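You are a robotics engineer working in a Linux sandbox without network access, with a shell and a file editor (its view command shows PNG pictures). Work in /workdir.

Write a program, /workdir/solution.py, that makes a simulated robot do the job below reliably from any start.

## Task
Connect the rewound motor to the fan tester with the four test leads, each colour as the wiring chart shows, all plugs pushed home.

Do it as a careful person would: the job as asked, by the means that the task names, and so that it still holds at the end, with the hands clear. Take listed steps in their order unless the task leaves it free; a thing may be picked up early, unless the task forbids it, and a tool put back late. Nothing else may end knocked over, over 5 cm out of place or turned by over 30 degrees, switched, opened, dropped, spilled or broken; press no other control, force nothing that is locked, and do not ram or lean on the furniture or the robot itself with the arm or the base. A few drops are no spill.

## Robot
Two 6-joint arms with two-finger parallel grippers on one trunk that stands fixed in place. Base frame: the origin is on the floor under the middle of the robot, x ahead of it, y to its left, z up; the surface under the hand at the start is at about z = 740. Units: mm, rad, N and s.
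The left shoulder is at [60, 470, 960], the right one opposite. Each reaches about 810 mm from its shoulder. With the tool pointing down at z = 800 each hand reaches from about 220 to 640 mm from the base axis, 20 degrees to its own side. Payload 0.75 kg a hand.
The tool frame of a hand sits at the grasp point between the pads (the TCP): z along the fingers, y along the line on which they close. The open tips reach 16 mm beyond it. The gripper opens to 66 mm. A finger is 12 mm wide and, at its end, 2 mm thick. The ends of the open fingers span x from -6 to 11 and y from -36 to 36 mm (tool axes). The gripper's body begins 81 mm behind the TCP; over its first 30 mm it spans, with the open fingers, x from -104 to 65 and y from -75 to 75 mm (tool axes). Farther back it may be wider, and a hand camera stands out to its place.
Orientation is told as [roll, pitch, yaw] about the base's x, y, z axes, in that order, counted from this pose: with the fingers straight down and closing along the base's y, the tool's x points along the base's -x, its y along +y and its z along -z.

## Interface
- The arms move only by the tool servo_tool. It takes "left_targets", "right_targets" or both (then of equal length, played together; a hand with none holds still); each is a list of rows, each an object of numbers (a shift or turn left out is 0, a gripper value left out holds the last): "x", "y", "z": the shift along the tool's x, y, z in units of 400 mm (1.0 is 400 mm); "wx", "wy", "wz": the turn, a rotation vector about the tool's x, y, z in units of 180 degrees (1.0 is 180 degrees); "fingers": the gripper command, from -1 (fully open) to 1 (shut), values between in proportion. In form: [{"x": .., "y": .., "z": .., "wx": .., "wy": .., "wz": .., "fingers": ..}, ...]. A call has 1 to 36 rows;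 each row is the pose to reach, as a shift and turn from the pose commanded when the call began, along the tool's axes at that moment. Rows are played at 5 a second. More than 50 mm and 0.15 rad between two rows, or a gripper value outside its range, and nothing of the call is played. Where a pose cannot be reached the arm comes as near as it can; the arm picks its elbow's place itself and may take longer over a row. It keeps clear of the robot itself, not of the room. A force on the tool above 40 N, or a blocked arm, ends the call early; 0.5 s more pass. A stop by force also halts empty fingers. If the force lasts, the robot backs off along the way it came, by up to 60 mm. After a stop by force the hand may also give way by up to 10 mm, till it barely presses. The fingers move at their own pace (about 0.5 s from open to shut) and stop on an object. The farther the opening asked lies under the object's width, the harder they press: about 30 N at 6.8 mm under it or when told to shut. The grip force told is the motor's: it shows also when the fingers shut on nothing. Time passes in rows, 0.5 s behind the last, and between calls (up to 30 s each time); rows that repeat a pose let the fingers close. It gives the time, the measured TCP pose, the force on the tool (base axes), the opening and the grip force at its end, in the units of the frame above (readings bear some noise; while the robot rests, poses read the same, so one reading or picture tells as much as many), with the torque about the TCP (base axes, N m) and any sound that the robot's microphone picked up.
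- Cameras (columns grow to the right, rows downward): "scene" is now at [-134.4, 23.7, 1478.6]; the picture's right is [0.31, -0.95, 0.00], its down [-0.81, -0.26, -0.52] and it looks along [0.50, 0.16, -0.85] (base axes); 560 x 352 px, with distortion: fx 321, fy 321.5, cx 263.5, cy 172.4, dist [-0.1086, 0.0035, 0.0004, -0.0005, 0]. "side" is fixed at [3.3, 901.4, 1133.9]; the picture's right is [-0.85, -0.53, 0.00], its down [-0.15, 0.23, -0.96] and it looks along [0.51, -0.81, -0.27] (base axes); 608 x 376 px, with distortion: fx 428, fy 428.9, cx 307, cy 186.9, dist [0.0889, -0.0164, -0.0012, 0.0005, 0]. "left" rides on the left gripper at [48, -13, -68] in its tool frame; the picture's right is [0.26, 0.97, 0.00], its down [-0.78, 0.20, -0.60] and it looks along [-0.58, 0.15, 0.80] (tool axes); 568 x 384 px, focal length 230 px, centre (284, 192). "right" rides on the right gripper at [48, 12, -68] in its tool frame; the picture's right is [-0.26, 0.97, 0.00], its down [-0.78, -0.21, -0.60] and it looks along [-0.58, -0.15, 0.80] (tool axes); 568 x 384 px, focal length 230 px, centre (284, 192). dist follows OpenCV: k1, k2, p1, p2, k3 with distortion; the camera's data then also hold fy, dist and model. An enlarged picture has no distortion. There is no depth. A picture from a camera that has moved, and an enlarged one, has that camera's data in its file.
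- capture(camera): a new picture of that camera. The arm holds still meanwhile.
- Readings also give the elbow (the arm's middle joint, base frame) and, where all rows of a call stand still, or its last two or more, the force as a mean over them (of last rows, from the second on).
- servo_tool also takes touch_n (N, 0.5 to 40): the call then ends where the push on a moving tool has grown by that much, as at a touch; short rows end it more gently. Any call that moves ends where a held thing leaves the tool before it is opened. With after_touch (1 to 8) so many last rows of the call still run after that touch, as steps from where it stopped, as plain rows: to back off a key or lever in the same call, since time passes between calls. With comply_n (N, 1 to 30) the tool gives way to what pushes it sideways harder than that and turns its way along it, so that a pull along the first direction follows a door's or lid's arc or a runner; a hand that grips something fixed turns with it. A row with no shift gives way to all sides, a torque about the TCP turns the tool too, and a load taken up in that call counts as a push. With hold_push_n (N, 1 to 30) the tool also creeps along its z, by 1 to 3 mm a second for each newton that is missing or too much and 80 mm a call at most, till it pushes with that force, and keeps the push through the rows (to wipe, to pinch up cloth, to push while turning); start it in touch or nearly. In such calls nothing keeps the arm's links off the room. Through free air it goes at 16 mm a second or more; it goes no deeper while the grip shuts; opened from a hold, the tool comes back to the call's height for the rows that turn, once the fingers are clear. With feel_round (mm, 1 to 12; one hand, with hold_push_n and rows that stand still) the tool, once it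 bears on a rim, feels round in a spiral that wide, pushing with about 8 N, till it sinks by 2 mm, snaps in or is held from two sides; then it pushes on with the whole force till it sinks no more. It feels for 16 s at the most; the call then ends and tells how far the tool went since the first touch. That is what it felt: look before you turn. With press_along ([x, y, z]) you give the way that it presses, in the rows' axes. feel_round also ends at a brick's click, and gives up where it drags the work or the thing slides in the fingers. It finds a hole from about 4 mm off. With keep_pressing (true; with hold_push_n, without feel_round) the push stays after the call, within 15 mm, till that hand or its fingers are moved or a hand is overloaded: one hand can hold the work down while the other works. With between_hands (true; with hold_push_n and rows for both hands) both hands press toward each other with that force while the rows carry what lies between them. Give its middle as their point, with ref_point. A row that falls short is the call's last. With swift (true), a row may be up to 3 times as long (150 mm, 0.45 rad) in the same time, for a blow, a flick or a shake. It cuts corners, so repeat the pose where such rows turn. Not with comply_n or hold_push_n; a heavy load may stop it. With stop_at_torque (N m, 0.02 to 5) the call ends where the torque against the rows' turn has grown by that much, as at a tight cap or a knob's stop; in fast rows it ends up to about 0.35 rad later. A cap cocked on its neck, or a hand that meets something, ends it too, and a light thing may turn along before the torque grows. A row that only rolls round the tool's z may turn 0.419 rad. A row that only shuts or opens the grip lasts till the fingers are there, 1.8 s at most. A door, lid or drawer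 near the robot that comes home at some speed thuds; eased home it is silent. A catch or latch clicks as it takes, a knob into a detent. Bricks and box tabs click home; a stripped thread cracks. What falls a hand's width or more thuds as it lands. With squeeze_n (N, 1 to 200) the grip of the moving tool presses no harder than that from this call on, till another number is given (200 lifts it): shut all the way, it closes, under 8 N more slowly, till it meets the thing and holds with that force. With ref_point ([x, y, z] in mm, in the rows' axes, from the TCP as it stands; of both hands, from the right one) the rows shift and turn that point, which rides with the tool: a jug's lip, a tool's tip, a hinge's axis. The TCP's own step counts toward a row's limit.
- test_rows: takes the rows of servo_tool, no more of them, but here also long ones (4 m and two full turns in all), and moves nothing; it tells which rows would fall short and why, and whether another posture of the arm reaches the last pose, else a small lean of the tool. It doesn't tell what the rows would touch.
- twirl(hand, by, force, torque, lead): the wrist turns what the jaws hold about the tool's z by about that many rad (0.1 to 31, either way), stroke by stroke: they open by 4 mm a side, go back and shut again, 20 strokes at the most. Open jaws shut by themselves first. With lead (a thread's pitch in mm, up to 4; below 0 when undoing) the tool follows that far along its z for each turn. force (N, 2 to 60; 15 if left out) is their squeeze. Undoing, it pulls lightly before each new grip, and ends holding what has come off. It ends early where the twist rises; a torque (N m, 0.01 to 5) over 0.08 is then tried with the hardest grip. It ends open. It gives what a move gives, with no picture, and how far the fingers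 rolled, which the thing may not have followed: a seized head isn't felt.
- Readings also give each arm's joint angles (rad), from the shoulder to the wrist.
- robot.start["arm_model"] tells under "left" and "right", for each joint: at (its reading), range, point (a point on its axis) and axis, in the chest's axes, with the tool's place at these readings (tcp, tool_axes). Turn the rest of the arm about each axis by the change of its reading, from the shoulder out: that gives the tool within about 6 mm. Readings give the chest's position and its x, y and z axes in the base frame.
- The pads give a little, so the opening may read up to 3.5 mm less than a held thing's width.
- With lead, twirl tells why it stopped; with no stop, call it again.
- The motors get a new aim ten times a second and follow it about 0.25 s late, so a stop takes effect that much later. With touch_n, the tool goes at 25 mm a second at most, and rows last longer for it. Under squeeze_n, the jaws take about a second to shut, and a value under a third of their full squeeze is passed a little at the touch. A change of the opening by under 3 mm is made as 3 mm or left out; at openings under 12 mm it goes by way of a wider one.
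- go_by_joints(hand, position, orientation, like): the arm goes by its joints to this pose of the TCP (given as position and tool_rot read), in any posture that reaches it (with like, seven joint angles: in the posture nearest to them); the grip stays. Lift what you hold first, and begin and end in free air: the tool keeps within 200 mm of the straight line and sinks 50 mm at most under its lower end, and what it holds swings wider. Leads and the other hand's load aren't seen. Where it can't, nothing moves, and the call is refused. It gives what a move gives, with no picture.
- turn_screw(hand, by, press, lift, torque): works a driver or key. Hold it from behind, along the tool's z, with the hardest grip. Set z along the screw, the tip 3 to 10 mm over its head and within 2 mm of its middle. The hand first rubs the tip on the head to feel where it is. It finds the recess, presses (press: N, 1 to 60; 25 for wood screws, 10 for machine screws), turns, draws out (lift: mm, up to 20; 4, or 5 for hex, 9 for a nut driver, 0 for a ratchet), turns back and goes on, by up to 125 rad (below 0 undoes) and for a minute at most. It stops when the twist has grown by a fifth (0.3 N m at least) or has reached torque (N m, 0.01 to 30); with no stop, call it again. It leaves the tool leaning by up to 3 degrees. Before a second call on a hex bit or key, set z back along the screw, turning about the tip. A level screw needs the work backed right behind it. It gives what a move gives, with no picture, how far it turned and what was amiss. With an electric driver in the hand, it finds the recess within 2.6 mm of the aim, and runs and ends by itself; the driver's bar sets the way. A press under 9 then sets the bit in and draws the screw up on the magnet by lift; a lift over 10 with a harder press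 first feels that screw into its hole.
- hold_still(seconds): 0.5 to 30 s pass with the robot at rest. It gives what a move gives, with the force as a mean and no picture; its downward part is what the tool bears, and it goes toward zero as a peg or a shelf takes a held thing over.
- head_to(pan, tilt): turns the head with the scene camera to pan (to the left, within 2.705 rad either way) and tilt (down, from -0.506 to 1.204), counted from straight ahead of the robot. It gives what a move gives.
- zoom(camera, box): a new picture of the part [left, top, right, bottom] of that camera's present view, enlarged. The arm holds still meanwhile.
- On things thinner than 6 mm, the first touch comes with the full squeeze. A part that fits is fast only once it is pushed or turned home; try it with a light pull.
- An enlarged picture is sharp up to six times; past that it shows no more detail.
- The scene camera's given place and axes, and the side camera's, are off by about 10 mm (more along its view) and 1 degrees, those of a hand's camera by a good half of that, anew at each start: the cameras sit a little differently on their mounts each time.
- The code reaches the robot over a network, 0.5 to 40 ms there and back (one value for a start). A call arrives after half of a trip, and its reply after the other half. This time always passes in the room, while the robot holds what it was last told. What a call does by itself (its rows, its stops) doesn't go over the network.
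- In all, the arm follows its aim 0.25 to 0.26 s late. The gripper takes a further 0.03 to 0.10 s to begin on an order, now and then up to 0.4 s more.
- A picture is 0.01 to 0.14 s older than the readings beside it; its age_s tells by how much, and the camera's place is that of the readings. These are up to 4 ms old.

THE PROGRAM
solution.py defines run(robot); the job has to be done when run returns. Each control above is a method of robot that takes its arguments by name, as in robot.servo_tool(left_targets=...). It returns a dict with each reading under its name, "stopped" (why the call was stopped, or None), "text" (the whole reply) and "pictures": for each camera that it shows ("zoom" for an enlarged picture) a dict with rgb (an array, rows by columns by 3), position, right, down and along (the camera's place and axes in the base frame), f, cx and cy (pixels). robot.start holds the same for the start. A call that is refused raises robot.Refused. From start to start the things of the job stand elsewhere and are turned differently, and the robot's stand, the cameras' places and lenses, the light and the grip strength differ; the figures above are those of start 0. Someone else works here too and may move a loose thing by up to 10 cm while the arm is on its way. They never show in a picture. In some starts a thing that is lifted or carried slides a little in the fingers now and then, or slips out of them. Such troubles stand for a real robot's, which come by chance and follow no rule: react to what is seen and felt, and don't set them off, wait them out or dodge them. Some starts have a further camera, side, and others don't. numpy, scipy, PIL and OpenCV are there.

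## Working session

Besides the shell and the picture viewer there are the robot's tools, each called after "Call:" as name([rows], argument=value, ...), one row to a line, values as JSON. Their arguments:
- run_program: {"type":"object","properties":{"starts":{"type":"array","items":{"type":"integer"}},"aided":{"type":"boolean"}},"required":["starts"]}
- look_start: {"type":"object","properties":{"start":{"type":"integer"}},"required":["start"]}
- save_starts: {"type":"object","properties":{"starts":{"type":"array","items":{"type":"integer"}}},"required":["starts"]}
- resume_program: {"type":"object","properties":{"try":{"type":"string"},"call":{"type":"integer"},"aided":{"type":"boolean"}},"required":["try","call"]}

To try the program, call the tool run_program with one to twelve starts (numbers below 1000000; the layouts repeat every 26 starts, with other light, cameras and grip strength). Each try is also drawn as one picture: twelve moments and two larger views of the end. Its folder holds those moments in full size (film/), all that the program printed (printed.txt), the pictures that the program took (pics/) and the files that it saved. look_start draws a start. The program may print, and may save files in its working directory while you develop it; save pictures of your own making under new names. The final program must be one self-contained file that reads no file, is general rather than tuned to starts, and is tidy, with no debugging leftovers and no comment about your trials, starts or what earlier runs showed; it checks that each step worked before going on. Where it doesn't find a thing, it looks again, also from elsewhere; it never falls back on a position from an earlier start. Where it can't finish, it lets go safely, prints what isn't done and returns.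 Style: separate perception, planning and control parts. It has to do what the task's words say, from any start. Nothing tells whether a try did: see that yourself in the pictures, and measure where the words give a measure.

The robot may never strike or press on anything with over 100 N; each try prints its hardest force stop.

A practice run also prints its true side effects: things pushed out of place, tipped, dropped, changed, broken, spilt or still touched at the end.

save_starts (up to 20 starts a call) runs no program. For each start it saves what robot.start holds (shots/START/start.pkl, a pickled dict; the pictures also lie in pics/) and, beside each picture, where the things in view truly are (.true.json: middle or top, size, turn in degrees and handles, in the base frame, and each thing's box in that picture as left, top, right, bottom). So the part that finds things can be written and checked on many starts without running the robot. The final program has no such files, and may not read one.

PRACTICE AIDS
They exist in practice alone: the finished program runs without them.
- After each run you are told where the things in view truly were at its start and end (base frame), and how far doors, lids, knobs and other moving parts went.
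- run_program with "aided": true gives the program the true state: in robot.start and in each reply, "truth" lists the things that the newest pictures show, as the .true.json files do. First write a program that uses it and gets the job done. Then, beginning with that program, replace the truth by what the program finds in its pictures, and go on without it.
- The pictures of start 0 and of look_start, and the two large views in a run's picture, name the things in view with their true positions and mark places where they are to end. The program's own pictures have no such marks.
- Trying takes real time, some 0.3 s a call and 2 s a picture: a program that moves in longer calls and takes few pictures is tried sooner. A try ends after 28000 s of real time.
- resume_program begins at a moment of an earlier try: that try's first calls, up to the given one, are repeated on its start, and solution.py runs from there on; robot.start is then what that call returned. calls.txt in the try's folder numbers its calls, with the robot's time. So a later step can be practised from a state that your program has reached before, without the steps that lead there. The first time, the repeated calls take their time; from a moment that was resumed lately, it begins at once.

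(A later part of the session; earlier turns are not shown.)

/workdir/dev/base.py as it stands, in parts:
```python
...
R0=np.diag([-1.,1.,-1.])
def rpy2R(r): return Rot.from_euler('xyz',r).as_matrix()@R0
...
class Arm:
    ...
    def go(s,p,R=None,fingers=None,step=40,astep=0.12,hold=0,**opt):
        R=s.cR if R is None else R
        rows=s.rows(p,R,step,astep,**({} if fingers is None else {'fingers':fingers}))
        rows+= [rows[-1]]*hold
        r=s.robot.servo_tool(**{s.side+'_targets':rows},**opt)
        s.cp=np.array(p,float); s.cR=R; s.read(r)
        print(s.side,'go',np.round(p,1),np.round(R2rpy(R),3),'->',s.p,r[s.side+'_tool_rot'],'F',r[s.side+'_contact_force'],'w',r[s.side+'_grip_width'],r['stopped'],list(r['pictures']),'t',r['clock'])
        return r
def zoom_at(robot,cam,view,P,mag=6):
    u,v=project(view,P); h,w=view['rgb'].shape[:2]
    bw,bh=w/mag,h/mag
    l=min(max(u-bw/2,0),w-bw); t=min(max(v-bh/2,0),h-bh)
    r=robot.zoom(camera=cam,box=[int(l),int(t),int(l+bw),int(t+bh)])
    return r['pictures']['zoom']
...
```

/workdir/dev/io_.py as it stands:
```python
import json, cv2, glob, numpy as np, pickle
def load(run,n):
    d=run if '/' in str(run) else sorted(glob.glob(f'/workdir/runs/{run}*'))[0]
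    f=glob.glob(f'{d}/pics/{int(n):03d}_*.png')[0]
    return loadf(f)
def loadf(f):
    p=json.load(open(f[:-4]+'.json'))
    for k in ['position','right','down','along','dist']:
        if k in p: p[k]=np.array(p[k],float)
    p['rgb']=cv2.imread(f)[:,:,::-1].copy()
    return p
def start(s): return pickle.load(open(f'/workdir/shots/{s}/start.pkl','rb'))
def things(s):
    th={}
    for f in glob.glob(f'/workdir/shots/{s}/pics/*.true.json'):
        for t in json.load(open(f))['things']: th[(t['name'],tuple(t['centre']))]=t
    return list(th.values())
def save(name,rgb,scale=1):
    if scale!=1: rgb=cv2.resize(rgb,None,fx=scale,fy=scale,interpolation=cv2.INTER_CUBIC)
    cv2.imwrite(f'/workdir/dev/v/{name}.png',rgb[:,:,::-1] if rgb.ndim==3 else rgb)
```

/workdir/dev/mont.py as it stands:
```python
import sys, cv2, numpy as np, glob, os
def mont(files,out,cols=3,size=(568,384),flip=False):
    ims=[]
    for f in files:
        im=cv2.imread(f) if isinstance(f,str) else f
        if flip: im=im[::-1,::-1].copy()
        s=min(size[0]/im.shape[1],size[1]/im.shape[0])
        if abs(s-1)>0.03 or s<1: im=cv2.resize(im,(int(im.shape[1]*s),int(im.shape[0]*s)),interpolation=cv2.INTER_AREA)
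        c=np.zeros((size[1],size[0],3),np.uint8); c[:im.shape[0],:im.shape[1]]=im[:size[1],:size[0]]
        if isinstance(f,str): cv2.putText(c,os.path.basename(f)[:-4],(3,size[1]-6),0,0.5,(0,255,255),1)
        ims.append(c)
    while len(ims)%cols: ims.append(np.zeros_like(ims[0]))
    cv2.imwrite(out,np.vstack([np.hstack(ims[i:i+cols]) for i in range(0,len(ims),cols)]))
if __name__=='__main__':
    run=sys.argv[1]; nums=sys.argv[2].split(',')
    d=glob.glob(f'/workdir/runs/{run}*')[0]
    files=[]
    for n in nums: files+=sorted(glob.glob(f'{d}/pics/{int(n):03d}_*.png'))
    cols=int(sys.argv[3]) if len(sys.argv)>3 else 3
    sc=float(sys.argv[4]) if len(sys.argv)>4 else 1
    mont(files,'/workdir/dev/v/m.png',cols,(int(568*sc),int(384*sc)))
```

View /workdir/dev/v/t.png

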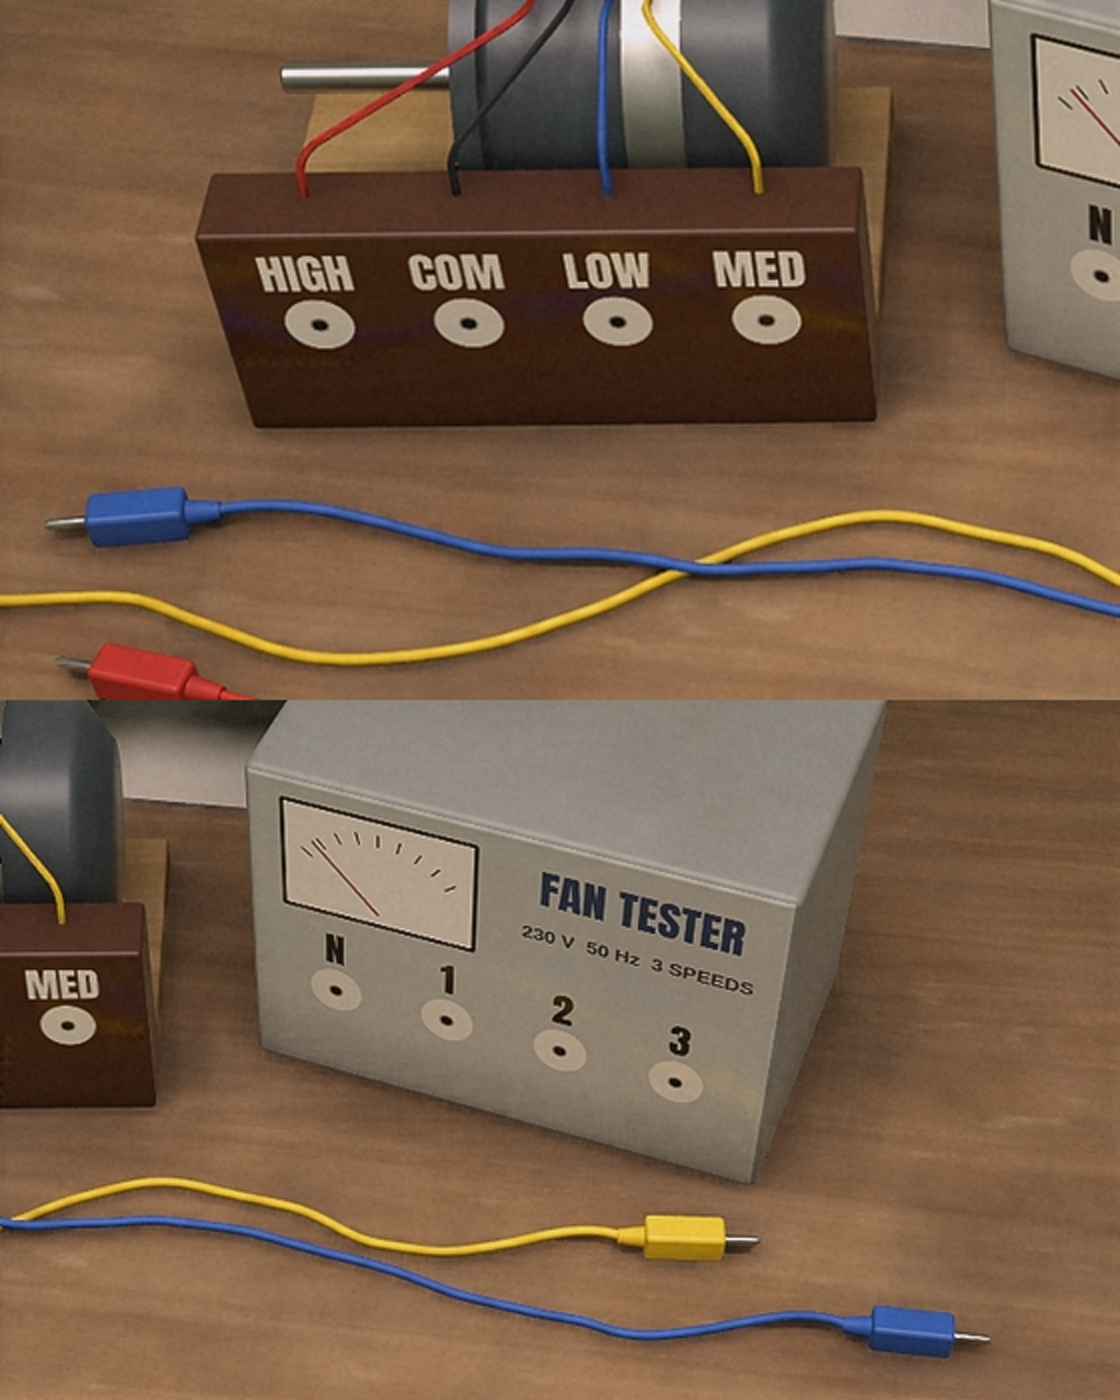

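```bash
cd /workdir/dev; python3 -c "
from io_ import *; from base import *
from scipy.optimize import least_squares
def K(p): return np.array([[p['f'],0,p['cx']],[0,p['f'],p['cy']],[0,0,1]])
def ray(p,uv):
    uv=np.atleast_2d(uv); return p['right']*((uv[:,:1]-p['cx'])/p['f'])+p['down']*((uv[:,1:]-p['cy'])/p['f'])+p['along']
for n,cor,socks,W in [(5,[(197,237),(857,227),(877,420),(254,427)],[(320,324),(469,323),(618,322),(767,320)],200),(6,[(247,768-700),(797,903-700),(752,1185-700),(260,1045-700)],[(336,290),(447,320),(559,351),(675,382)],210)]:
    p=load('002',n)
    r=ray(p,np.array(cor)/2-.25)
    b=[p['position']+x*(740-p['position'][2])/x[2] for x in r[2:]]
    print(b,np.linalg.norm(b[0]-b[1]))
    u=(b[0]-b[1]); sc=W/np.linalg.norm(u); u/=np.linalg.norm(u); nrm=np.cross(u,[0,0,1]); print(np.degrees(np.arctan2(u[1],u[0])))
    for x in ray(p,np.array(cor+socks)/2-.25):
        P=p['position']+x*((b[1]-p['position'])@nrm)/(x@nrm)
        print(np.round([(P-b[1])@u*sc,(P[2]-740)*sc],1))
import collections
for s in range(20):
    T=things(s); o=[]
    for t in T:
        if t['name'] in('fan tester','rewound motor'): o.append((t['name'][:3],t['centre'][:2],t['yaw']))
    pl=[t['centre'] for t in T if 'plug' in t['name']]
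    print(s,sorted(o),'minx',sorted([(p[0],p[1]) for p in pl])[:2],max(p[2] for p in pl))
"
```

```text
[array([574.95193796, 204.49925789, 740.        ]), array([541.14767471, 406.17634447, 740.        ])] 204.49052659070622
-80.48477519906152
[ 0.3 83.2]
[199.1  84.5]
[200.  -0.]
[0. 0.]
[30.1 46. ]
[76.2 45.7]
[122.3  45.4]
[168.6  45.6]
[array([567.82293639, -39.58574443, 740.        ]), array([616.00538631, 168.76951314, 740.        ])] 213.85383288700172
-103.02084473057126
[ -0.4 144.6]
[208.6 147.1]
[210.   0.]
[0. 0.]
[34.2 43.5]
[81.2 43.8]
[127.4  43.8]
[174.2  44.4]
0 [('fan', [626.0, 34.0], -104.0), ('rew', [608.0, 296.0], -82.0)] minx [(313.0, -109.0), (351.0, -158.0)] 746.0
1 [('fan', [533.0, -48.0], -91.0), ('rew', [558.0, 204.0], -75.0)] minx [(280.0, -137.0), (320.0, -143.0)] 746.0
2 [('fan', [577.0, -27.0], -88.0), ('rew', [558.0, 225.0], -91.0)] minx [(246.0, 382.0), (295.0, -159.0)] 746.0
3 [('fan', [624.0, -74.0], -98.0), ('rew', [596.0, 171.0], -83.0)] minx [(345.0, -158.0), (356.0, 277.0)] 746.0
4 [('fan', [621.0, 28.0], -98.0)] minx [(304.0, -58.0), (373.0, 481.0)] 746.0
5 [('fan', [591.0, -136.0], -94.0), ('rew', [584.0, 110.0], -95.0)] minx [(298.0, -145.0), (316.0, 257.0)] 748.0
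6 [('fan', [580.0, -60.0], -93.0)] minx [(331.0, -123.0), (427.0, 413.0)] 746.0
7 [('fan', [503.0, -128.0], -103.0), ('rew', [507.0, 118.0], -90.0)] minx [(208.0, -168.0), (226.0, 281.0)] 749.0
8 [('fan', [550.0, -46.0], -104.0), ('rew', [565.0, 212.0], -79.0)] minx [(242.0, -225.0), (252.0, 319.0)] 746.0
9 [('fan', [528.0, -116.0], -92.0), ('rew', [527.0, 141.0], -89.0)] minx [(212.0, 304.0), (233.0, -239.0)] 746.0
10 [('fan', [588.0, -11.0], -86.0), ('rew', [571.0, 236.0], -79.0)] minx [(294.0, 469.0), (301.0, -75.0)] 746.0
11 [('fan', [592.0, -28.0], -92.0), ('rew', [571.0, 220.0], -94.0)] minx [(262.0, -176.0), (279.0, 367.0)] 746.0
12 [('fan', [539.0, -79.0], -88.0), ('rew', [559.0, 168.0], -74.0)] minx [(282.0, 348.0), (301.0, -196.0)] 746.0
13 [('fan', [586.0, -82.0], -96.0), ('rew', [608.0, 168.0], -93.0)] minx [(338.0, 332.0), (354.0, -211.0)] 751.0
14 [('fan', [571.0, -14.0], -82.0), ('rew', [576.0, 239.0], -88.0)] minx [(262.0, -105.0), (279.0, 438.0)] 746.0
15 [('fan', [555.0, -73.0], -98.0), ('rew', [575.0, 176.0], -96.0)] minx [(274.0, 342.0), (280.0, -106.0)] 746.0
16 [('fan', [590.0, -26.0], -94.0), ('rew', [578.0, 211.0], -92.0)] minx [(245.0, -180.0), (252.0, 364.0)] 747.0
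17 [('fan', [622.0, -9.0], -89.0)] minx [(336.0, 365.0), (349.0, -178.0)] 746.0
18 [('fan', [582.0, -71.0], -87.0), ('rew', [597.0, 190.0], -80.0)] minx [(307.0, -102.0), (328.0, -245.0)] 746.0
19 [('fan', [622.0, 26.0], -84.0), ('rew', [618.0, 272.0], -74.0)] minx [(319.0, -26.0), (349.0, -161.0)] 746.0
```

```bash
cd /workdir; cat dev/base.py > solution.py; cat >> solution.py <<'EOF'
def tool(yaw,tilt,roll=0):
    return Rot.from_euler('z',yaw,degrees=True).as_matrix()@Rot.from_euler('x',roll,degrees=True).as_matrix()@Rot.from_euler('y',-tilt,degrees=True).as_matrix()@R0
def run(robot):
    L=Arm(robot,'left'); Rr=Arm(robot,'right')
    Rr.go([330,-300,1050],rpy2R([0,0,0]))
    L.go([380,330,900],tool(90,25))
    # self-collision probing with test_rows
    for x in [300,280,260,240,220,200]:
      for roll in [0,20,35]:
        rows=L.rows([x,330,746],tool(90,25,roll),n=1,fingers=0.2)
        r=robot.test_rows(left_targets=rows); print(x,roll,r['text'][:400], [k for k in r])
    # finger pictures
    L.go([380,560,900],tool(0,-20))
    for f in [-1,-0.3,0.2,0.6,1]:
        L.go(L.cp,fingers=f,hold=4)
        robot.capture(camera='left')
        robot.zoom(camera='left',box=[189,110,379,238])
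    L.go([400,200,950],tool(0,0),fingers=0.6)
    Rr.go([300,-50,950],tool(90,50))
    v=robot.capture(camera='right')['pictures']['right']
    zoom_at(robot,'right',v,[400,200,1000],2)
    zoom_at(robot,'right',v,[400,200,960],5)
    L.go([400,200,950],tool(90,0),fingers=0.6)
    zoom_at(robot,'right',v,[400,200,1000],2)
    zoom_at(robot,'right',v,[400,200,960],5)
    v=robot.capture(camera='side')['pictures']['side']
    zoom_at(robot,'side',v,[400,200,1020],3)
    L.go([400,200,950],tool(-30,0),fingers=0.6)
    zoom_at(robot,'side',v,[400,200,1020],3)
    Rr.go([400,-200,900],tool(0,-20))
    robot.capture(camera='right')
    # small step response
    L.go([500,290,800],tool(0,25),hold=3)
    for ax in range(3):
        for sg in [1,-1]:
            for i in range(6):
                d=np.zeros(3); d[ax]=sg*1.0
                L.go(L.cp+d)
    for i in range(4):
        r=robot.hold_still(seconds=2); print(r['left_position'],r['left_tool_rot'],r['left_contact_force'])
EOF
```

```text
(no output)
```

Call:
run_program(starts=[0], aided=true)

```text
start 0: the program ran to its end; ended at 73 s after 91 calls; force stops 0; side effects: none; picture: runs/003_start0/film.png
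truly, at the start (base frame, mm): yellow test lead middle [472.0, 235.0, 743.0]; yellow test plug middle [443.0, 498.0, 746.0], turned -48.0 degrees; yellow test plug middle [505.0, -28.0, 746.0], turned -42.0 degrees; black test lead middle [337.0, 149.0, 743.0]; black test plug middle [362.0, 409.0, 746.0], turned -102.0 degrees; black test plug middle [313.0, -109.0, 746.0], turned -33.0 degrees; red test lead middle [381.0, 112.0, 743.0]; red test plug middle [415.0, 383.0, 746.0], turned -129.0 degrees; red test plug middle [351.0, -158.0, 746.0], turned -26.0 degrees; blue test lead middle [478.0, 146.0, 743.0]; blue test plug middle [476.0, 406.0, 746.0], turned 172.0 degrees; blue test plug middle [471.0, -114.0, 746.0], turned 7.0 degrees; rewound motor middle [608.0, 296.0, 805.0], turned -82.0 degrees; cabin fan rotor middle [387.0, -324.0, 754.0], turned -50.0 degrees; fan tester middle [626.0, 34.0, 815.0], turned -104.0 degrees
truly, at the end (base frame, mm): yellow test lead middle [472.0, 235.0, 743.0]; yellow test plug middle [443.0, 498.0, 746.0], turned -48.0 degrees; yellow test plug middle [505.0, -28.0, 746.0], turned -42.0 degrees; black test lead middle [337.0, 149.0, 743.0]; black test plug middle [362.0, 409.0, 746.0], turned -102.0 degrees; black test plug middle [313.0, -109.0, 746.0], turned -33.0 degrees; red test lead middle [381.0, 112.0, 743.0]; red test plug middle [415.0, 383.0, 746.0], turned -129.0 degrees; red test plug middle [351.0, -158.0, 746.0], turned -26.0 degrees; blue test lead middle [478.0, 146.0, 743.0]; blue test plug middle [476.0, 406.0, 746.0], turned 172.0 degrees; blue test plug middle [471.0, -114.0, 746.0], turned 7.0 degrees; rewound motor middle [608.0, 296.0, 805.0], turned -82.0 degrees; cabin fan rotor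 middle [387.0, -324.0, 754.0], turned -50.0 degrees; fan tester middle [626.0, 34.0, 815.0], turned -104.0 degrees; knurled thumb screw middle [388.0, -472.0, 757.0], turned -90.0 degrees
.436  0.   ] -> [500.3 293.8 797.2] [0.002, -0.428, 0.0] F [3.8, -2.2, -1.9] w 12.8 None [] t 51.4
left go [500. 293. 800.] [ 0.    -0.436  0.   ] -> [500.2 293.3 797.2] [-0.002, -0.428, 0.004] F [4.4, -2.3, -2.4] w 12.8 None [] t 52.1
left go [500. 292. 800.] [ 0.    -0.436  0.   ] -> [499.8 292.1 797.1] [0.0, -0.428, 0.0] F [-0.2, 0.6, -1.3] w 12.8 None [] t 52.8
left go [500. 291. 800.] [ 0.    -0.436  0.   ] -> [499.3 291.3 797.1] [-0.002, -0.428, 0.002] F [-0.7, 0.2, -1.7] w 12.8 None [] t 53.5
left go [500. 290. 800.] [ 0.    -0.436  0.   ] -> [499.  290.2 797.4] [-0.002, -0.428, 0.002] F [0.1, 0.8, -2.0] w 12.8 None [] t 54.2
left go [500. 290. 801.] [ 0.    -0.436  0.   ] -> [499.  290.1 797.5] [-0.002, -0.428, 0.002] F [0.0, 0.4, -1.5] w 12.8 None [] t 54.9
left go [500. 290. 802.] [ 0.    -0.436  0.   ] -> [498.8 290.4 797.4] [0.0, -0.426, 0.001] F [0.2, 0.6, -1.5] w 12.8 None [] t 55.6
left go [500. 290. 803.] [ 0.    -0.436  0.   ] -> [498.4 290.7 797.1] [0.002, -0.424, 0.003] F [-0.2, 0.4, -4.0] w 12.8 None [] t 56.3
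left go [500. 290. 804.] [ 0.    -0.436  0.   ] -> [498.1 290.8 797.1] [0.002, -0.422, 0.002] F [0.9, -0.1, -4.8] w 12.8 None [] t 57.0
left go [500. 290. 805.] [ 0.    -0.436  0.   ] -> [497.5 291.  797. ] [0.003, -0.419, 0.0] F [0.7, -0.5, -4.9] w 12.8 None [] t 57.8
left go [500. 290. 806.] [ 0.    -0.436  0.   ] -> [497.4 291.1 797.1] [0.003, -0.419, 0.0] F [1.9, -0.7, -5.7] w 12.8 None [] t 58.5
left go [500. 290. 805.] [ 0.    -0.436  0.   ] -> [497.5 291.  797.3] [0.005, -0.419, 0.0] F [0.8, 0.0, -4.1] w 12.8 None [] t 59.2
left go [500. 290. 804.] [ 0.    -0.436  0.   ] -> [497.6 290.9 797.5] [0.003, -0.419, 0.0] F [1.1, -0.5, -2.8] w 12.8 None [] t 59.9
left go [500. 290. 803.] [ 0.    -0.436  0.   ] -> [497.9 290.9 797.8] [0.004, -0.421, -0.002] F [-0.3, -0.4, -0.9] w 12.8 None [] t 60.6
left go [500. 290. 802.] [ 0.    -0.436  0.   ] -> [498.3 290.7 798.3] [0.004, -0.422, 0.0] F [1.3, 0.2, -0.3] w 12.8 None [] t 61.3
left go [500. 290. 801.] [ 0.    -0.436  0.   ] -> [498.6 290.6 798.5] [0.002, -0.424, 0.002] F [0.8, -0.1, -0.5] w 12.8 None [] t 62.0
left go [500. 290. 800.] [ 0.    -0.436  0.   ] -> [498.8 290.5 798.5] [0.002, -0.426, 0.002] F [-0.6, -0.4, -0.2] w 12.8 None [] t 62.7
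[499.0, 290.3, 798.7] [0.0, -0.427, 0.002] [0.2, 0.5, 1.1]
[499.1, 290.2, 798.8] [0.0, -0.427, 0.002] [-0.5, -0.1, 0.3]
[499.2, 290.0, 799.0] [0.0, -0.427, 0.002] [0.5, 0.7, 0.2]
[499.3, 289.8, 799.1] [0.0, -0.429, 0.002] [0.4, -0.3, 1.0]
```

```bash
cd /workdir; cut -c1-330 runs/003_start0/printed.txt | sed 's/\[ 0.    -0.436  0.   \]//' | head -70; ls runs/003_start0/pics/*.png | xargs -n1 basename | tr '\n' ' '
```

```text
right go [ 330 -300 1050] [0. 0. 0.] -> [ 334.2 -299.7 1048.3] [0.004, 0.014, -0.005] F [7.1, 3.7, 3.2] w 66.0 None [] t 2.0
left go [380 330 900] [ 0.    -0.436  1.571] -> [380.8 326.1 903.7] [-0.009, -0.428, 1.567] F [0.4, -1.3, 3.4] w 66.0 None [] t 5.3
300 0 every row is in reach ['stopped', 'text', 'every row is in reach', 'truth', 'pictures']
300 20 every row is in reach ['stopped', 'text', 'every row is in reach', 'truth', 'pictures']
300 35 every row is in reach ['stopped', 'text', 'every row is in reach', 'truth', 'pictures']
280 0 every row is in reach ['stopped', 'text', 'every row is in reach', 'truth', 'pictures']
280 20 every row is in reach ['stopped', 'text', 'every row is in reach', 'truth', 'pictures']
280 35 every row is in reach ['stopped', 'text', 'every row is in reach', 'truth', 'pictures']
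260 0 every row is in reach ['stopped', 'text', 'every row is in reach', 'truth', 'pictures']
260 20 every row is in reach ['stopped', 'text', 'every row is in reach', 'truth', 'pictures']
260 35 every row is in reach ['stopped', 'text', 'every row is in reach', 'truth', 'pictures']
240 0 left hand would fall short: row 1 (row 1: the arm would meet the robot's body; short by 15.0 mm and 0.0 rad; no clear posture reaches the last pose from here; it does with the tool turned by [-0.192, 0.175, 0.07] rad about the base axes) ['stopped', 'text', 'left hand would fall short', 'truth', 'pictures']
240 20 every row is in reach ['stopped', 'text', 'every row is in reach', 'truth', 'pictures']
240 35 every row is in reach ['stopped', 'text', 'every row is in reach', 'truth', 'pictures']
220 0 left hand would fall short: row 1 (row 1: the arm would meet the robot's body; short by 39.0 mm and 0.0 rad; no clear posture reaches the last pose from here; it does with the tool turned by [-0.367, 0.332, 0.14] rad about the base axes) ['stopped', 'text', 'left hand would fall short', 'truth', 'pictures']
220 20 left hand would fall short: row 1 (row 1: the arm would meet the robot's body; short by 7.0 mm and 0.017 rad; no clear posture reaches the last pose from here; it does with the tool turned by [-0.244, 0.0, 0.087] rad about the base axes) ['stopped', 'text', 'left hand would fall short', 'truth', 'pictures']
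220 35 every row is in reach ['stopped', 'text', 'every row is in reach', 'truth', 'pictures']
200 0 left hand would fall short: row 1 (row 1: the arm would meet the robot's body; short by 47.0 mm and 0.0 rad; no clear posture reaches the last pose from here) ['stopped', 'text', 'left hand would fall short', 'truth', 'pictures']
200 20 left hand would fall short: row 1 (row 1: the arm would meet the robot's body; short by 29.0 mm and 0.035 rad; no clear posture reaches the last pose from here) ['stopped', 'text', 'left hand would fall short', 'truth', 'pictures']
200 35 left hand would fall short: row 1 (row 1: the arm would meet the robot's body; short by 15.0 mm and 0.035 rad; no clear posture reaches the last pose from here) ['stopped', 'text', 'left hand would fall short', 'truth', 'pictures']
left go [380 560 900] [0.    0.349 0.   ] -> [379.9 554.8 899. ] [-0.012, 0.342, 0.002] F [-7.0, -0.9, 0.1] w 66.0 None [] t 8.9
left go [380. 560. 900.] [0.    0.349 0.   ] -> [380.1 555.  898.9] [-0.014, 0.346, -0.003] F [-6.0, -1.8, -0.7] w 66.0 None [] t 10.5
left go [380. 560. 900.] [0.    0.349 0.   ] -> [380.2 555.1 898.9] [-0.014, 0.348, -0.003] F [-6.8, -2.2, 0.8] w 43.2 None [] t 12.2
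left go [380. 560. 900.] [0.    0.349 0.   ] -> [380.1 555.1 899.1] [-0.014, 0.349, -0.003] F [-5.7, -0.5, -0.2] w 26.0 None [] t 14.0
left go [380. 560. 900.] [0.    0.349 0.   ] -> [380.2 555.2 899.1] [-0.014, 0.349, -0.003] F [-2.9, -0.9, 0.5] w 12.8 None [] t 15.7
left go [380. 560. 900.] [0.    0.349 0.   ] -> [380.3 555.3 899. ] [-0.014, 0.349, -0.003] F [1.2, 0.0, 1.1] w 0.0 None [] t 17.5
left go [400 200 950] [0. 0. 0.] -> [398.6 201.8 952.7] [-0.006, 0.004, -0.005] F [-5.9, 4.6, -1.2] w 12.8 None [] t 20.0
right go [300 -50 950] [ 0.    -0.873  1.571] -> [299.9 -54.9 951.3] [-0.007, -0.875, 1.571] F [-4.8, -4.3, 1.0] w 66.0 None [] t 23.5
left go [400 200 950] [0.    0.    1.571] -> [400.2 200.8 951. ] [0.0, 0.002, 1.562] F [-1.1, 0.7, 1.7] w 12.8 None [] t 26.9
left go [400 200 950] [ 0.     0.    -0.524] -> [399.4 199.7 950.9] [-0.002, 0.002, -0.517] F [-1.8, 1.8, -0.8] w 12.8 None [] t 31.1
right go [ 400 -200  900] [0.    0.349 0.   ] -> [ 398.1 -198.7  902.7] [0.014, 0.347, 0.007] F [-7.3, -5.4, -0.6] w 66.0 None [] t 34.8
left go [500 290 800]  -> [501.4 286.6 806.6] [-0.007, -0.442, 0.003] F [1.1, -1.2, 3.4] w 12.8 None [] t 37.2
left go [501. 290. 800.]  -> [501.  286.5 805.7] [-0.007, -0.44, 0.004] F [-0.7, 0.0, 3.2] w 12.8 None [] t 37.9
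left go [502. 290. 800.]  -> [500.8 287.2 804.4] [-0.005, -0.438, 0.0] F [-3.6, 2.0, 1.7] w 12.8 None [] t 38.6
left go [503. 290. 800.]  -> [500.7 287.8 803.2] [-0.003, -0.434, 0.0] F [-5.5, 2.5, 2.0] w 12.8 None [] t 39.3
left go [504. 290. 800.]  -> [501.8 287.6 802.6] [-0.003, -0.434, 0.0] F [-5.8, 3.1, 2.3] w 12.8 None [] t 40.0
left go [505. 290. 800.]  -> [502.9 287.6 801.5] [-0.003, -0.433, 0.0] F [-5.9, 2.9, 2.5] w 12.8 None [] t 40.7
left go [506. 290. 800.]  -> [504.5 289.1 801.3] [-0.002, -0.433, 0.0] F [-5.1, 2.1, 2.4] w 12.8 None [] t 41.4
left go [505. 290. 800.]  -> [504.6 289.  801.4] [-0.002, -0.433, 0.002] F [-3.5, 1.5, 1.6] w 12.8 None [] t 42.1
left go [504. 290. 800.]  -> [504.6 289.  801.3] [-0.003, -0.433, 0.002] F [0.5, -1.7, 1.0] w 12.8 None [] t 42.9
left go [503. 290. 800.]  -> [504.7 289.1 801.3] [-0.003, -0.434, 0.003] F [1.3, -1.9, 0.6] w 12.8 None [] t 43.6
left go [502. 290. 800.]  -> [503.2 289.7 800. ] [-0.002, -0.433, 0.002] F [3.8, -1.5, 0.3] w 12.8 None [] t 44.3
left go [501. 290. 800.]  -> [503.  289.8 799.8] [-0.001, -0.431, 0.001] F [4.1, -2.1, 0.6] w 12.8 None [] t 45.0
left go [500. 290. 800.]  -> [501.9 290.4 798.8] [-0.001, -0.431, 0.003] F [4.3, -2.3, -0.2] w 12.8 None [] t 45.7
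left go [500. 291. 800.]  -> [500.9 290.6 798.1] [0.0, -0.429, 0.003] F [3.9, -1.9, -0.3] w 12.8 None [] t 46.4
left go [500. 292. 800.]  -> [500.8 290.6 798.1] [0.0, -0.429, 0.001] F [4.5, -2.6, -0.4] w 12.8 None [] t 47.1
left go [500. 293. 800.]  -> [499.9 291.2 797.5] [0.0, -0.428, 0.002] F [5.3, -2.8, -2.4] w 12.8 None [] t 47.8
left go [500. 294. 800.]  -> [500.5 292.1 797.3] [-0.002, -0.428, 0.004] F [3.7, -2.3, -0.9] w 12.8 None [] t 48.5
left go [500. 295. 800.]  -> [500.2 292.6 797. ] [0.0, -0.428, 0.002] F [4.8, -2.1, -2.8] w 12.8 None [] t 49.2
left go [500. 296. 800.]  -> [500.4 293.8 797.2] [0.002, -0.428, 0.0] F [4.2, -2.6, -2.1] w 12.8 None [] t 49.9
left go [500. 295. 800.]  -> [500.4 293.8 797.2] [0.002, -0.428, 0.0] F [2.1, -1.1, -1.9] w 12.8 None [] t 50.6
left go [500. 294. 800.]  -> [500.3 293.8 797.2] [0.002, -0.428, 0.0] F [3.8, -2.2, -1.9] w 12.8 None [] t 51.4
left go [500. 293. 800.]  -> [500.2 293.3 797.2] [-0.002, -0.428, 0.004] F [4.4, -2.3, -2.4] w 12.8 None [] t 52.1
left go [500. 292. 800.]  -> [499.8 292.1 797.1] [0.0, -0.428, 0.0] F [-0.2, 0.6, -1.3] w 12.8 None [] t 52.8
left go [500. 291. 800.]  -> [499.3 291.3 797.1] [-0.002, -0.428, 0.002] F [-0.7, 0.2, -1.7] w 12.8 None [] t 53.5
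left go [500. 290. 800.]  -> [499.  290.2 797.4] [-0.002, -0.428, 0.002] F [0.1, 0.8, -2.0] w 12.8 None [] t 54.2
left go [500. 290. 801.]  -> [499.  290.1 797.5] [-0.002, -0.428, 0.002] F [0.0, 0.4, -1.5] w 12.8 None [] t 54.9
left go [500. 290. 802.]  -> [498.8 290.4 797.4] [0.0, -0.426, 0.001] F [0.2, 0.6, -1.5] w 12.8 None [] t 55.6
left go [500. 290. 803.]  -> [498.4 290.7 797.1] [0.002, -0.424, 0.003] F [-0.2, 0.4, -4.0] w 12.8 None [] t 56.3
left go [500. 290. 804.]  -> [498.1 290.8 797.1] [0.002, -0.422, 0.002] F [0.9, -0.1, -4.8] w 12.8 None [] t 57.0
left go [500. 290. 805.]  -> [497.5 291.  797. ] [0.003, -0.419, 0.0] F [0.7, -0.5, -4.9] w 12.8 None [] t 57.8
left go [500. 290. 806.]  -> [497.4 291.1 797.1] [0.003, -0.419, 0.0] F [1.9, -0.7, -5.7] w 12.8 None [] t 58.5
left go [500. 290. 805.]  -> [497.5 291.  797.3] [0.005, -0.419, 0.0] F [0.8, 0.0, -4.1] w 12.8 None [] t 59.2
left go [500. 290. 804.]  -> [497.6 290.9 797.5] [0.003, -0.419, 0.0] F [1.1, -0.5, -2.8] w 12.8 None [] t 59.9
left go [500. 290. 803.]  -> [497.9 290.9 797.8] [0.004, -0.421, -0.002] F [-0.3, -0.4, -0.9] w 12.8 None [] t 60.6
left go [500. 290. 802.]  -> [498.3 290.7 798.3] [0.004, -0.422, 0.0] F [1.3, 0.2, -0.3] w 12.8 None [] t 61.3
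left go [500. 290. 801.]  -> [498.6 290.6 798.5] [0.002, -0.424, 0.002] F [0.8, -0.1, -0.5] w 12.8 None [] t 62.0
left go [500. 290. 800.]  -> [498.8 290.5 798.5] [0.002, -0.426, 0.002] F [-0.6, -0.4, -0.2] w 12.8 None [] t 62.7
[499.0, 290.3, 798.7] [0.0, -0.427, 0.002] [0.2, 0.5, 1.1]
[499.1, 290.2, 798.8] [0.0, -0.427, 0.002] [-0.5, -0.1, 0.3]
000_left.png 000_right.png 000_scene.png 000_side.png 025_left.png 026_zoom.png 028_left.png 029_zoom.png 031_left.png 032_zoom.png 035_left.png 036_zoom.png 038_left.png 039_zoom.png 043_right.png 044_zoom.png 045_zoom.png 047_zoom.png 048_zoom.png 049_side.png 050_zoom.png 053_zoom.png 055_right.png 
```

```bash
cd /workdir; python3 dev/mont.py 003 25,26,31,32,35,36,44,45,47,48,50,53
```

```text
(no output)
```

View /workdir/dev/v/m.png

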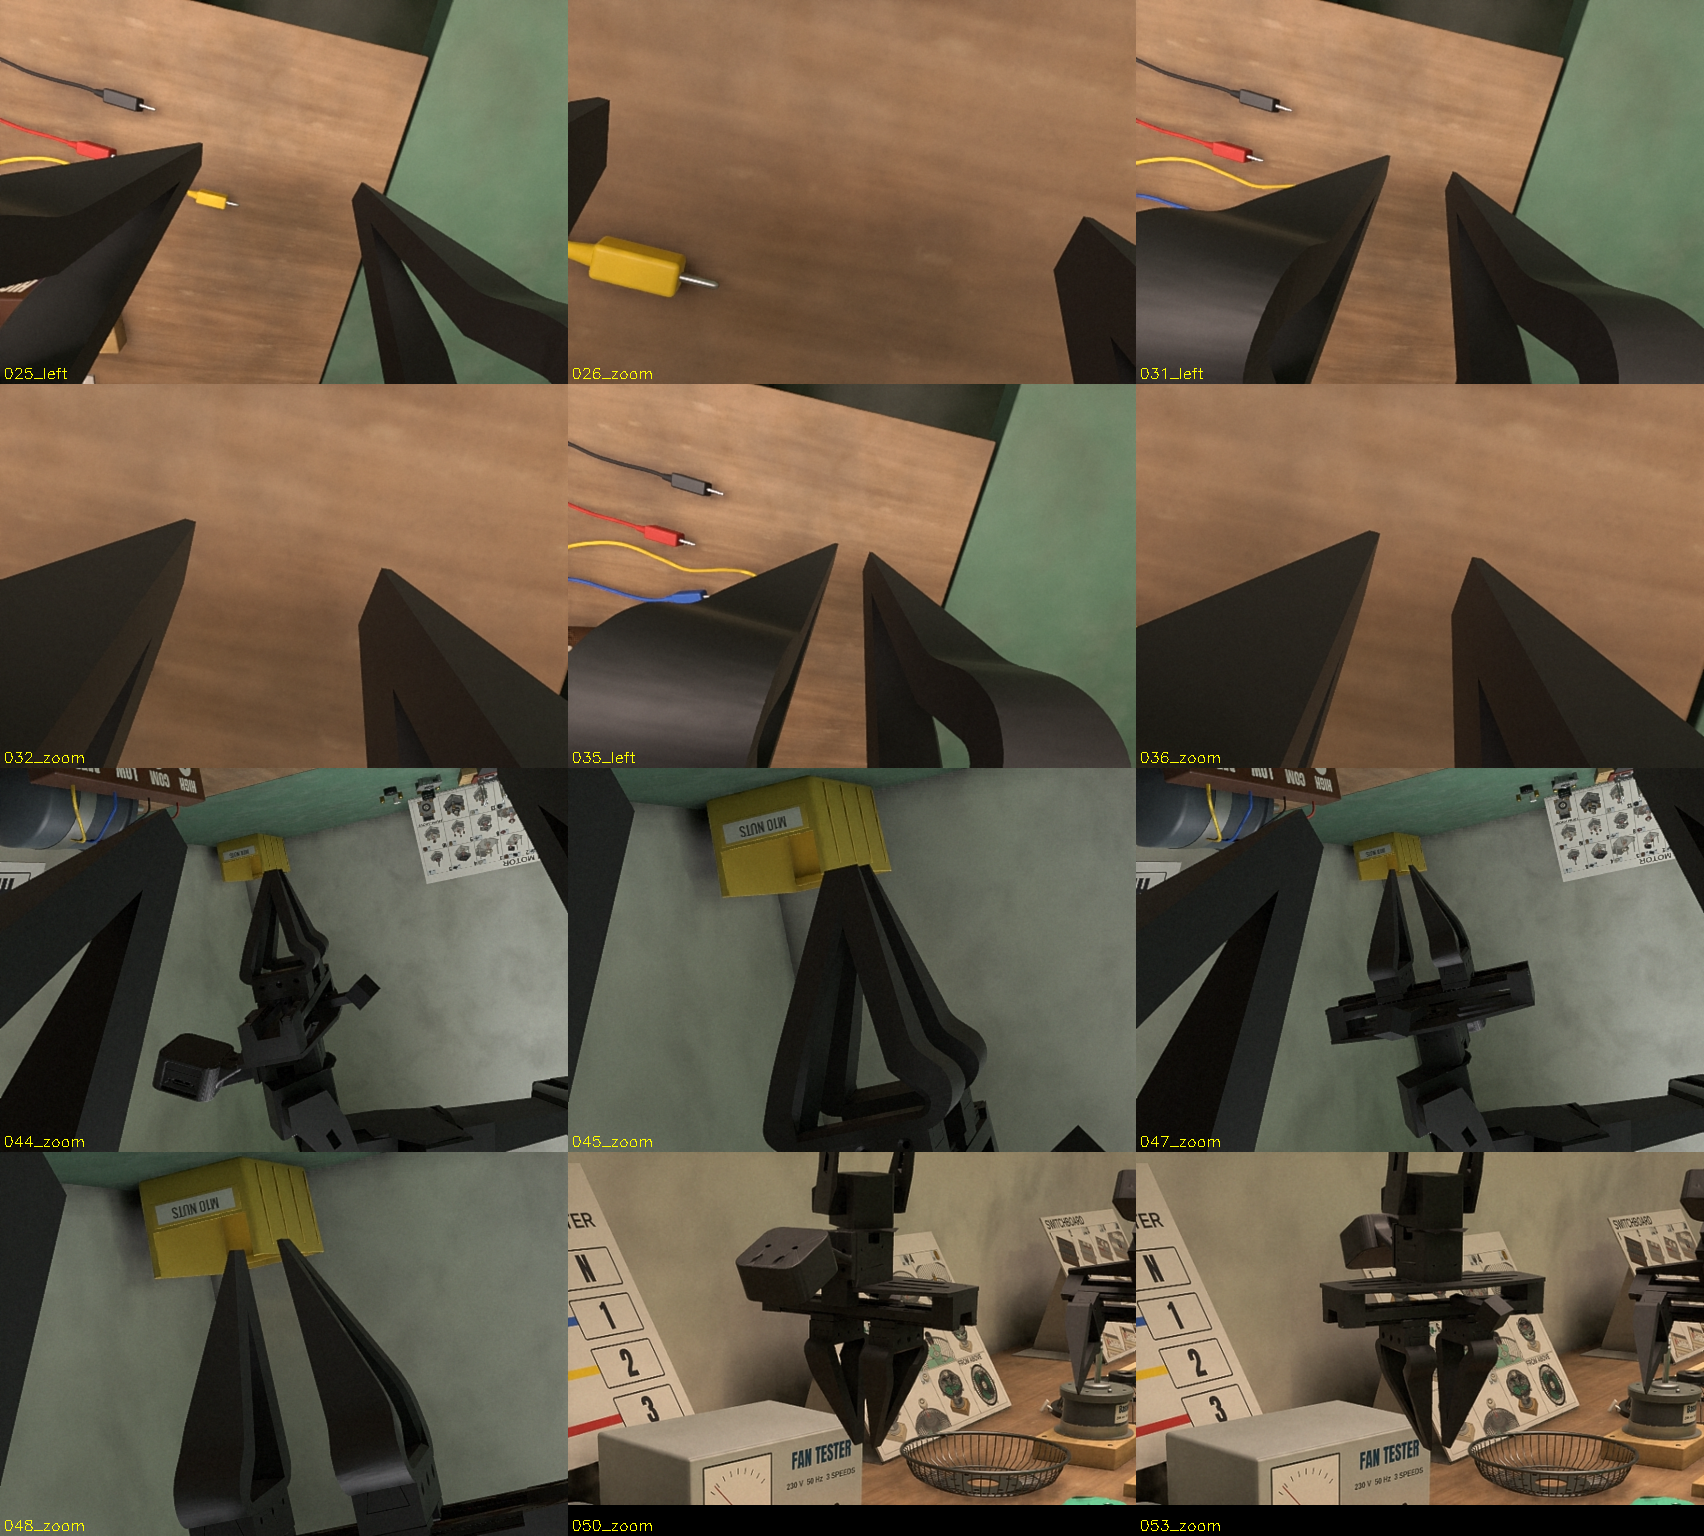

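```bash
cd /workdir; cat >> dev/base.py <<'EOF'
def tool(yaw,tilt,roll=0):
    return Rot.from_euler('z',yaw,degrees=True).as_matrix()@Rot.from_euler('x',roll,degrees=True).as_matrix()@Rot.from_euler('y',-tilt,degrees=True).as_matrix()@R0
EOF
cat dev/base.py > solution.py; cat >> solution.py <<'EOF'
def run(robot):
    L=Arm(robot,'left'); Rr=Arm(robot,'right')
    Rr.go([330,-300,1050],rpy2R([0,0,0]))
    R=tool(85,25)
    c=np.array([362,407,746.])-R@[0,0,10]
    L.go(c+[0,0,100],R,fingers=0.0)
    def shots():
        v=robot.capture(camera='left')['pictures']['left']
        robot.zoom(camera='left',box=[189,120,379,248])
    shots()
    L.go(c+[0,0,30],R); shots()
    L.go(c+[0,0,-3],R,step=5,touch_n=3); shots()
    v=robot.capture(camera='side')['pictures']['side']
    zoom_at(robot,'side',v,c,6)
    L.go(L.cp,fingers=1,hold=5); shots()
    zoom_at(robot,'side',v,c,6)
    L.go(L.cp+[0,0,80]); shots()
    zoom_at(robot,'side',v,L.cp,6)
    L.go([470,305,800],tool(8,25)); shots()
    zoom_at(robot,'side',v,L.cp,3)
    robot.capture(camera='side')
    L.go([490,308,790],tool(8,25)); shots()
    robot.capture(camera='scene')
EOF
```

```text
(no output)
```

Call:
run_program(starts=[0], aided=true)

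```text
start 0: the program ran to its end; ended at 15 s after 29 calls; force stops 0; side effects: tl black lead a is still touched; picture: runs/004_start0/film.png
truly, at the start (base frame, mm): yellow test lead middle [472.0, 235.0, 743.0]; yellow test plug middle [443.0, 498.0, 746.0], turned -48.0 degrees; yellow test plug middle [505.0, -28.0, 746.0], turned -42.0 degrees; black test lead middle [337.0, 149.0, 743.0]; black test plug middle [362.0, 409.0, 746.0], turned -102.0 degrees; black test plug middle [313.0, -109.0, 746.0], turned -33.0 degrees; red test lead middle [381.0, 112.0, 743.0]; red test plug middle [415.0, 383.0, 746.0], turned -129.0 degrees; red test plug middle [351.0, -158.0, 746.0], turned -26.0 degrees; blue test lead middle [478.0, 146.0, 743.0]; blue test plug middle [476.0, 406.0, 746.0], turned 172.0 degrees; blue test plug middle [471.0, -114.0, 746.0], turned 7.0 degrees; rewound motor middle [608.0, 296.0, 805.0], turned -82.0 degrees; cabin fan rotor middle [387.0, -324.0, 754.0], turned -50.0 degrees; fan tester middle [626.0, 34.0, 815.0], turned -104.0 degrees
truly, at the end (base frame, mm): yellow test lead middle [472.0, 235.0, 743.0]; yellow test plug middle [443.0, 498.0, 746.0], turned -48.0 degrees; yellow test plug middle [505.0, -28.0, 746.0], turned -42.0 degrees; black test lead middle [351.0, 151.0, 751.0]; black test plug middle [498.0, 308.0, 786.0], turned 17.0 degrees; black test plug middle [314.0, -96.0, 746.0], turned -151.0 degrees; red test lead middle [381.0, 112.0, 743.0]; red test plug middle [415.0, 383.0, 746.0], turned -129.0 degrees; red test plug middle [351.0, -158.0, 746.0], turned -26.0 degrees; blue test lead middle [478.0, 146.0, 743.0]; blue test plug middle [476.0, 406.0, 746.0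], turned 172.0 degrees; blue test plug middle [471.0, -114.0, 746.0], turned 7.0 degrees; rewound motor middle [608.0, 296.0, 805.0], turned -82.0 degrees; cabin fan rotor middle [387.0, -324.0, 754.0], turned -50.0 degrees; fan tester middle [626.0, 34.0, 815.0], turned -104.0 degrees; knurled thumb screw middle [342.0, -472.0, 757.0], turned -90.0 degrees
right go [ 330 -300 1050] [0. 0. 0.] -> [ 334.  -299.7 1048.3] [0.005, 0.007, -0.003] F [7.1, 3.6, 3.0] w 66.0 None [] t 1.9
left go [361.6 402.8 855.1] [ 0.    -0.436  1.484] -> [362.9 397.7 858.3] [-0.005, -0.424, 1.48] F [0.6, -1.3, 3.4] w 32.8 None [] t 5.1
left go [361.6 402.8 785.1] [ 0.    -0.436  1.484] -> [365.8 398.7 788.7] [-0.007, -0.426, 1.48] F [2.0, -0.4, 2.7] w 32.8 None [] t 6.0
left go [361.6 402.8 752.1] [ 0.    -0.436  1.484] -> [363.9 400.  760.5] [-0.003, -0.431, 1.48] F [-1.8, 0.4, 1.5] w 32.8 stopped in row 7 (left hand): the force on the tool changed by as much as was asked; the commanded pose now lies on the row's line, as far along as the tool got [] t 8.2
left go [361.6 402.8 752.1] [ 0.    -0.436  1.484] -> [364.  399.9 760.6] [-0.005, -0.431, 1.482] F [-0.2, 1.1, -0.4] w 12.0 None [] t 10.2
left go [361.6 402.8 832.1] [ 0.    -0.436  1.484] -> [358.7 403.1 836. ] [0.01, -0.438, 1.477] F [0.1, 0.9, -5.5] w 12.0 None [] t 11.1
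left go [470 305 800] [ 0.    -0.436  0.14 ] -> [468.9 304.6 809.7] [-0.002, -0.436, 0.145] F [-4.8, 2.2, 2.2] w 12.0 None [] t 14.1
left go [490 308 790] [ 0.    -0.436  0.14 ] -> [488.6 307.7 798.2] [-0.002, -0.434, 0.139] F [-5.3, 2.0, 2.0] w 12.0 None [] t 14.9
```

```bash
cd /workdir; cat runs/004*/printed.txt; python3 dev/mont.py 004 $(ls runs/004*/pics/*.png | xargs -n1 basename | grep -v ^000 | cut -c1-3 | tr '\n' ',' | sed 's/,$//') 4 0.8
```

```text
right go [ 330 -300 1050] [0. 0. 0.] -> [ 334.  -299.7 1048.3] [0.005, 0.007, -0.003] F [7.1, 3.6, 3.0] w 66.0 None [] t 1.9
left go [361.6 402.8 855.1] [ 0.    -0.436  1.484] -> [362.9 397.7 858.3] [-0.005, -0.424, 1.48] F [0.6, -1.3, 3.4] w 32.8 None [] t 5.1
left go [361.6 402.8 785.1] [ 0.    -0.436  1.484] -> [365.8 398.7 788.7] [-0.007, -0.426, 1.48] F [2.0, -0.4, 2.7] w 32.8 None [] t 6.0
left go [361.6 402.8 752.1] [ 0.    -0.436  1.484] -> [363.9 400.  760.5] [-0.003, -0.431, 1.48] F [-1.8, 0.4, 1.5] w 32.8 stopped in row 7 (left hand): the force on the tool changed by as much as was asked; the commanded pose now lies on the row's line, as far along as the tool got [] t 8.2
left go [361.6 402.8 752.1] [ 0.    -0.436  1.484] -> [364.  399.9 760.6] [-0.005, -0.431, 1.482] F [-0.2, 1.1, -0.4] w 12.0 None [] t 10.2
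left go [361.6 402.8 832.1] [ 0.    -0.436  1.484] -> [358.7 403.1 836. ] [0.01, -0.438, 1.477] F [0.1, 0.9, -5.5] w 12.0 None [] t 11.1
left go [470 305 800] [ 0.    -0.436  0.14 ] -> [468.9 304.6 809.7] [-0.002, -0.436, 0.145] F [-4.8, 2.2, 2.2] w 12.0 None [] t 14.1
left go [490 308 790] [ 0.    -0.436  0.14 ] -> [488.6 307.7 798.2] [-0.002, -0.434, 0.139] F [-5.3, 2.0, 2.0] w 12.0 None [] t 14.9
```

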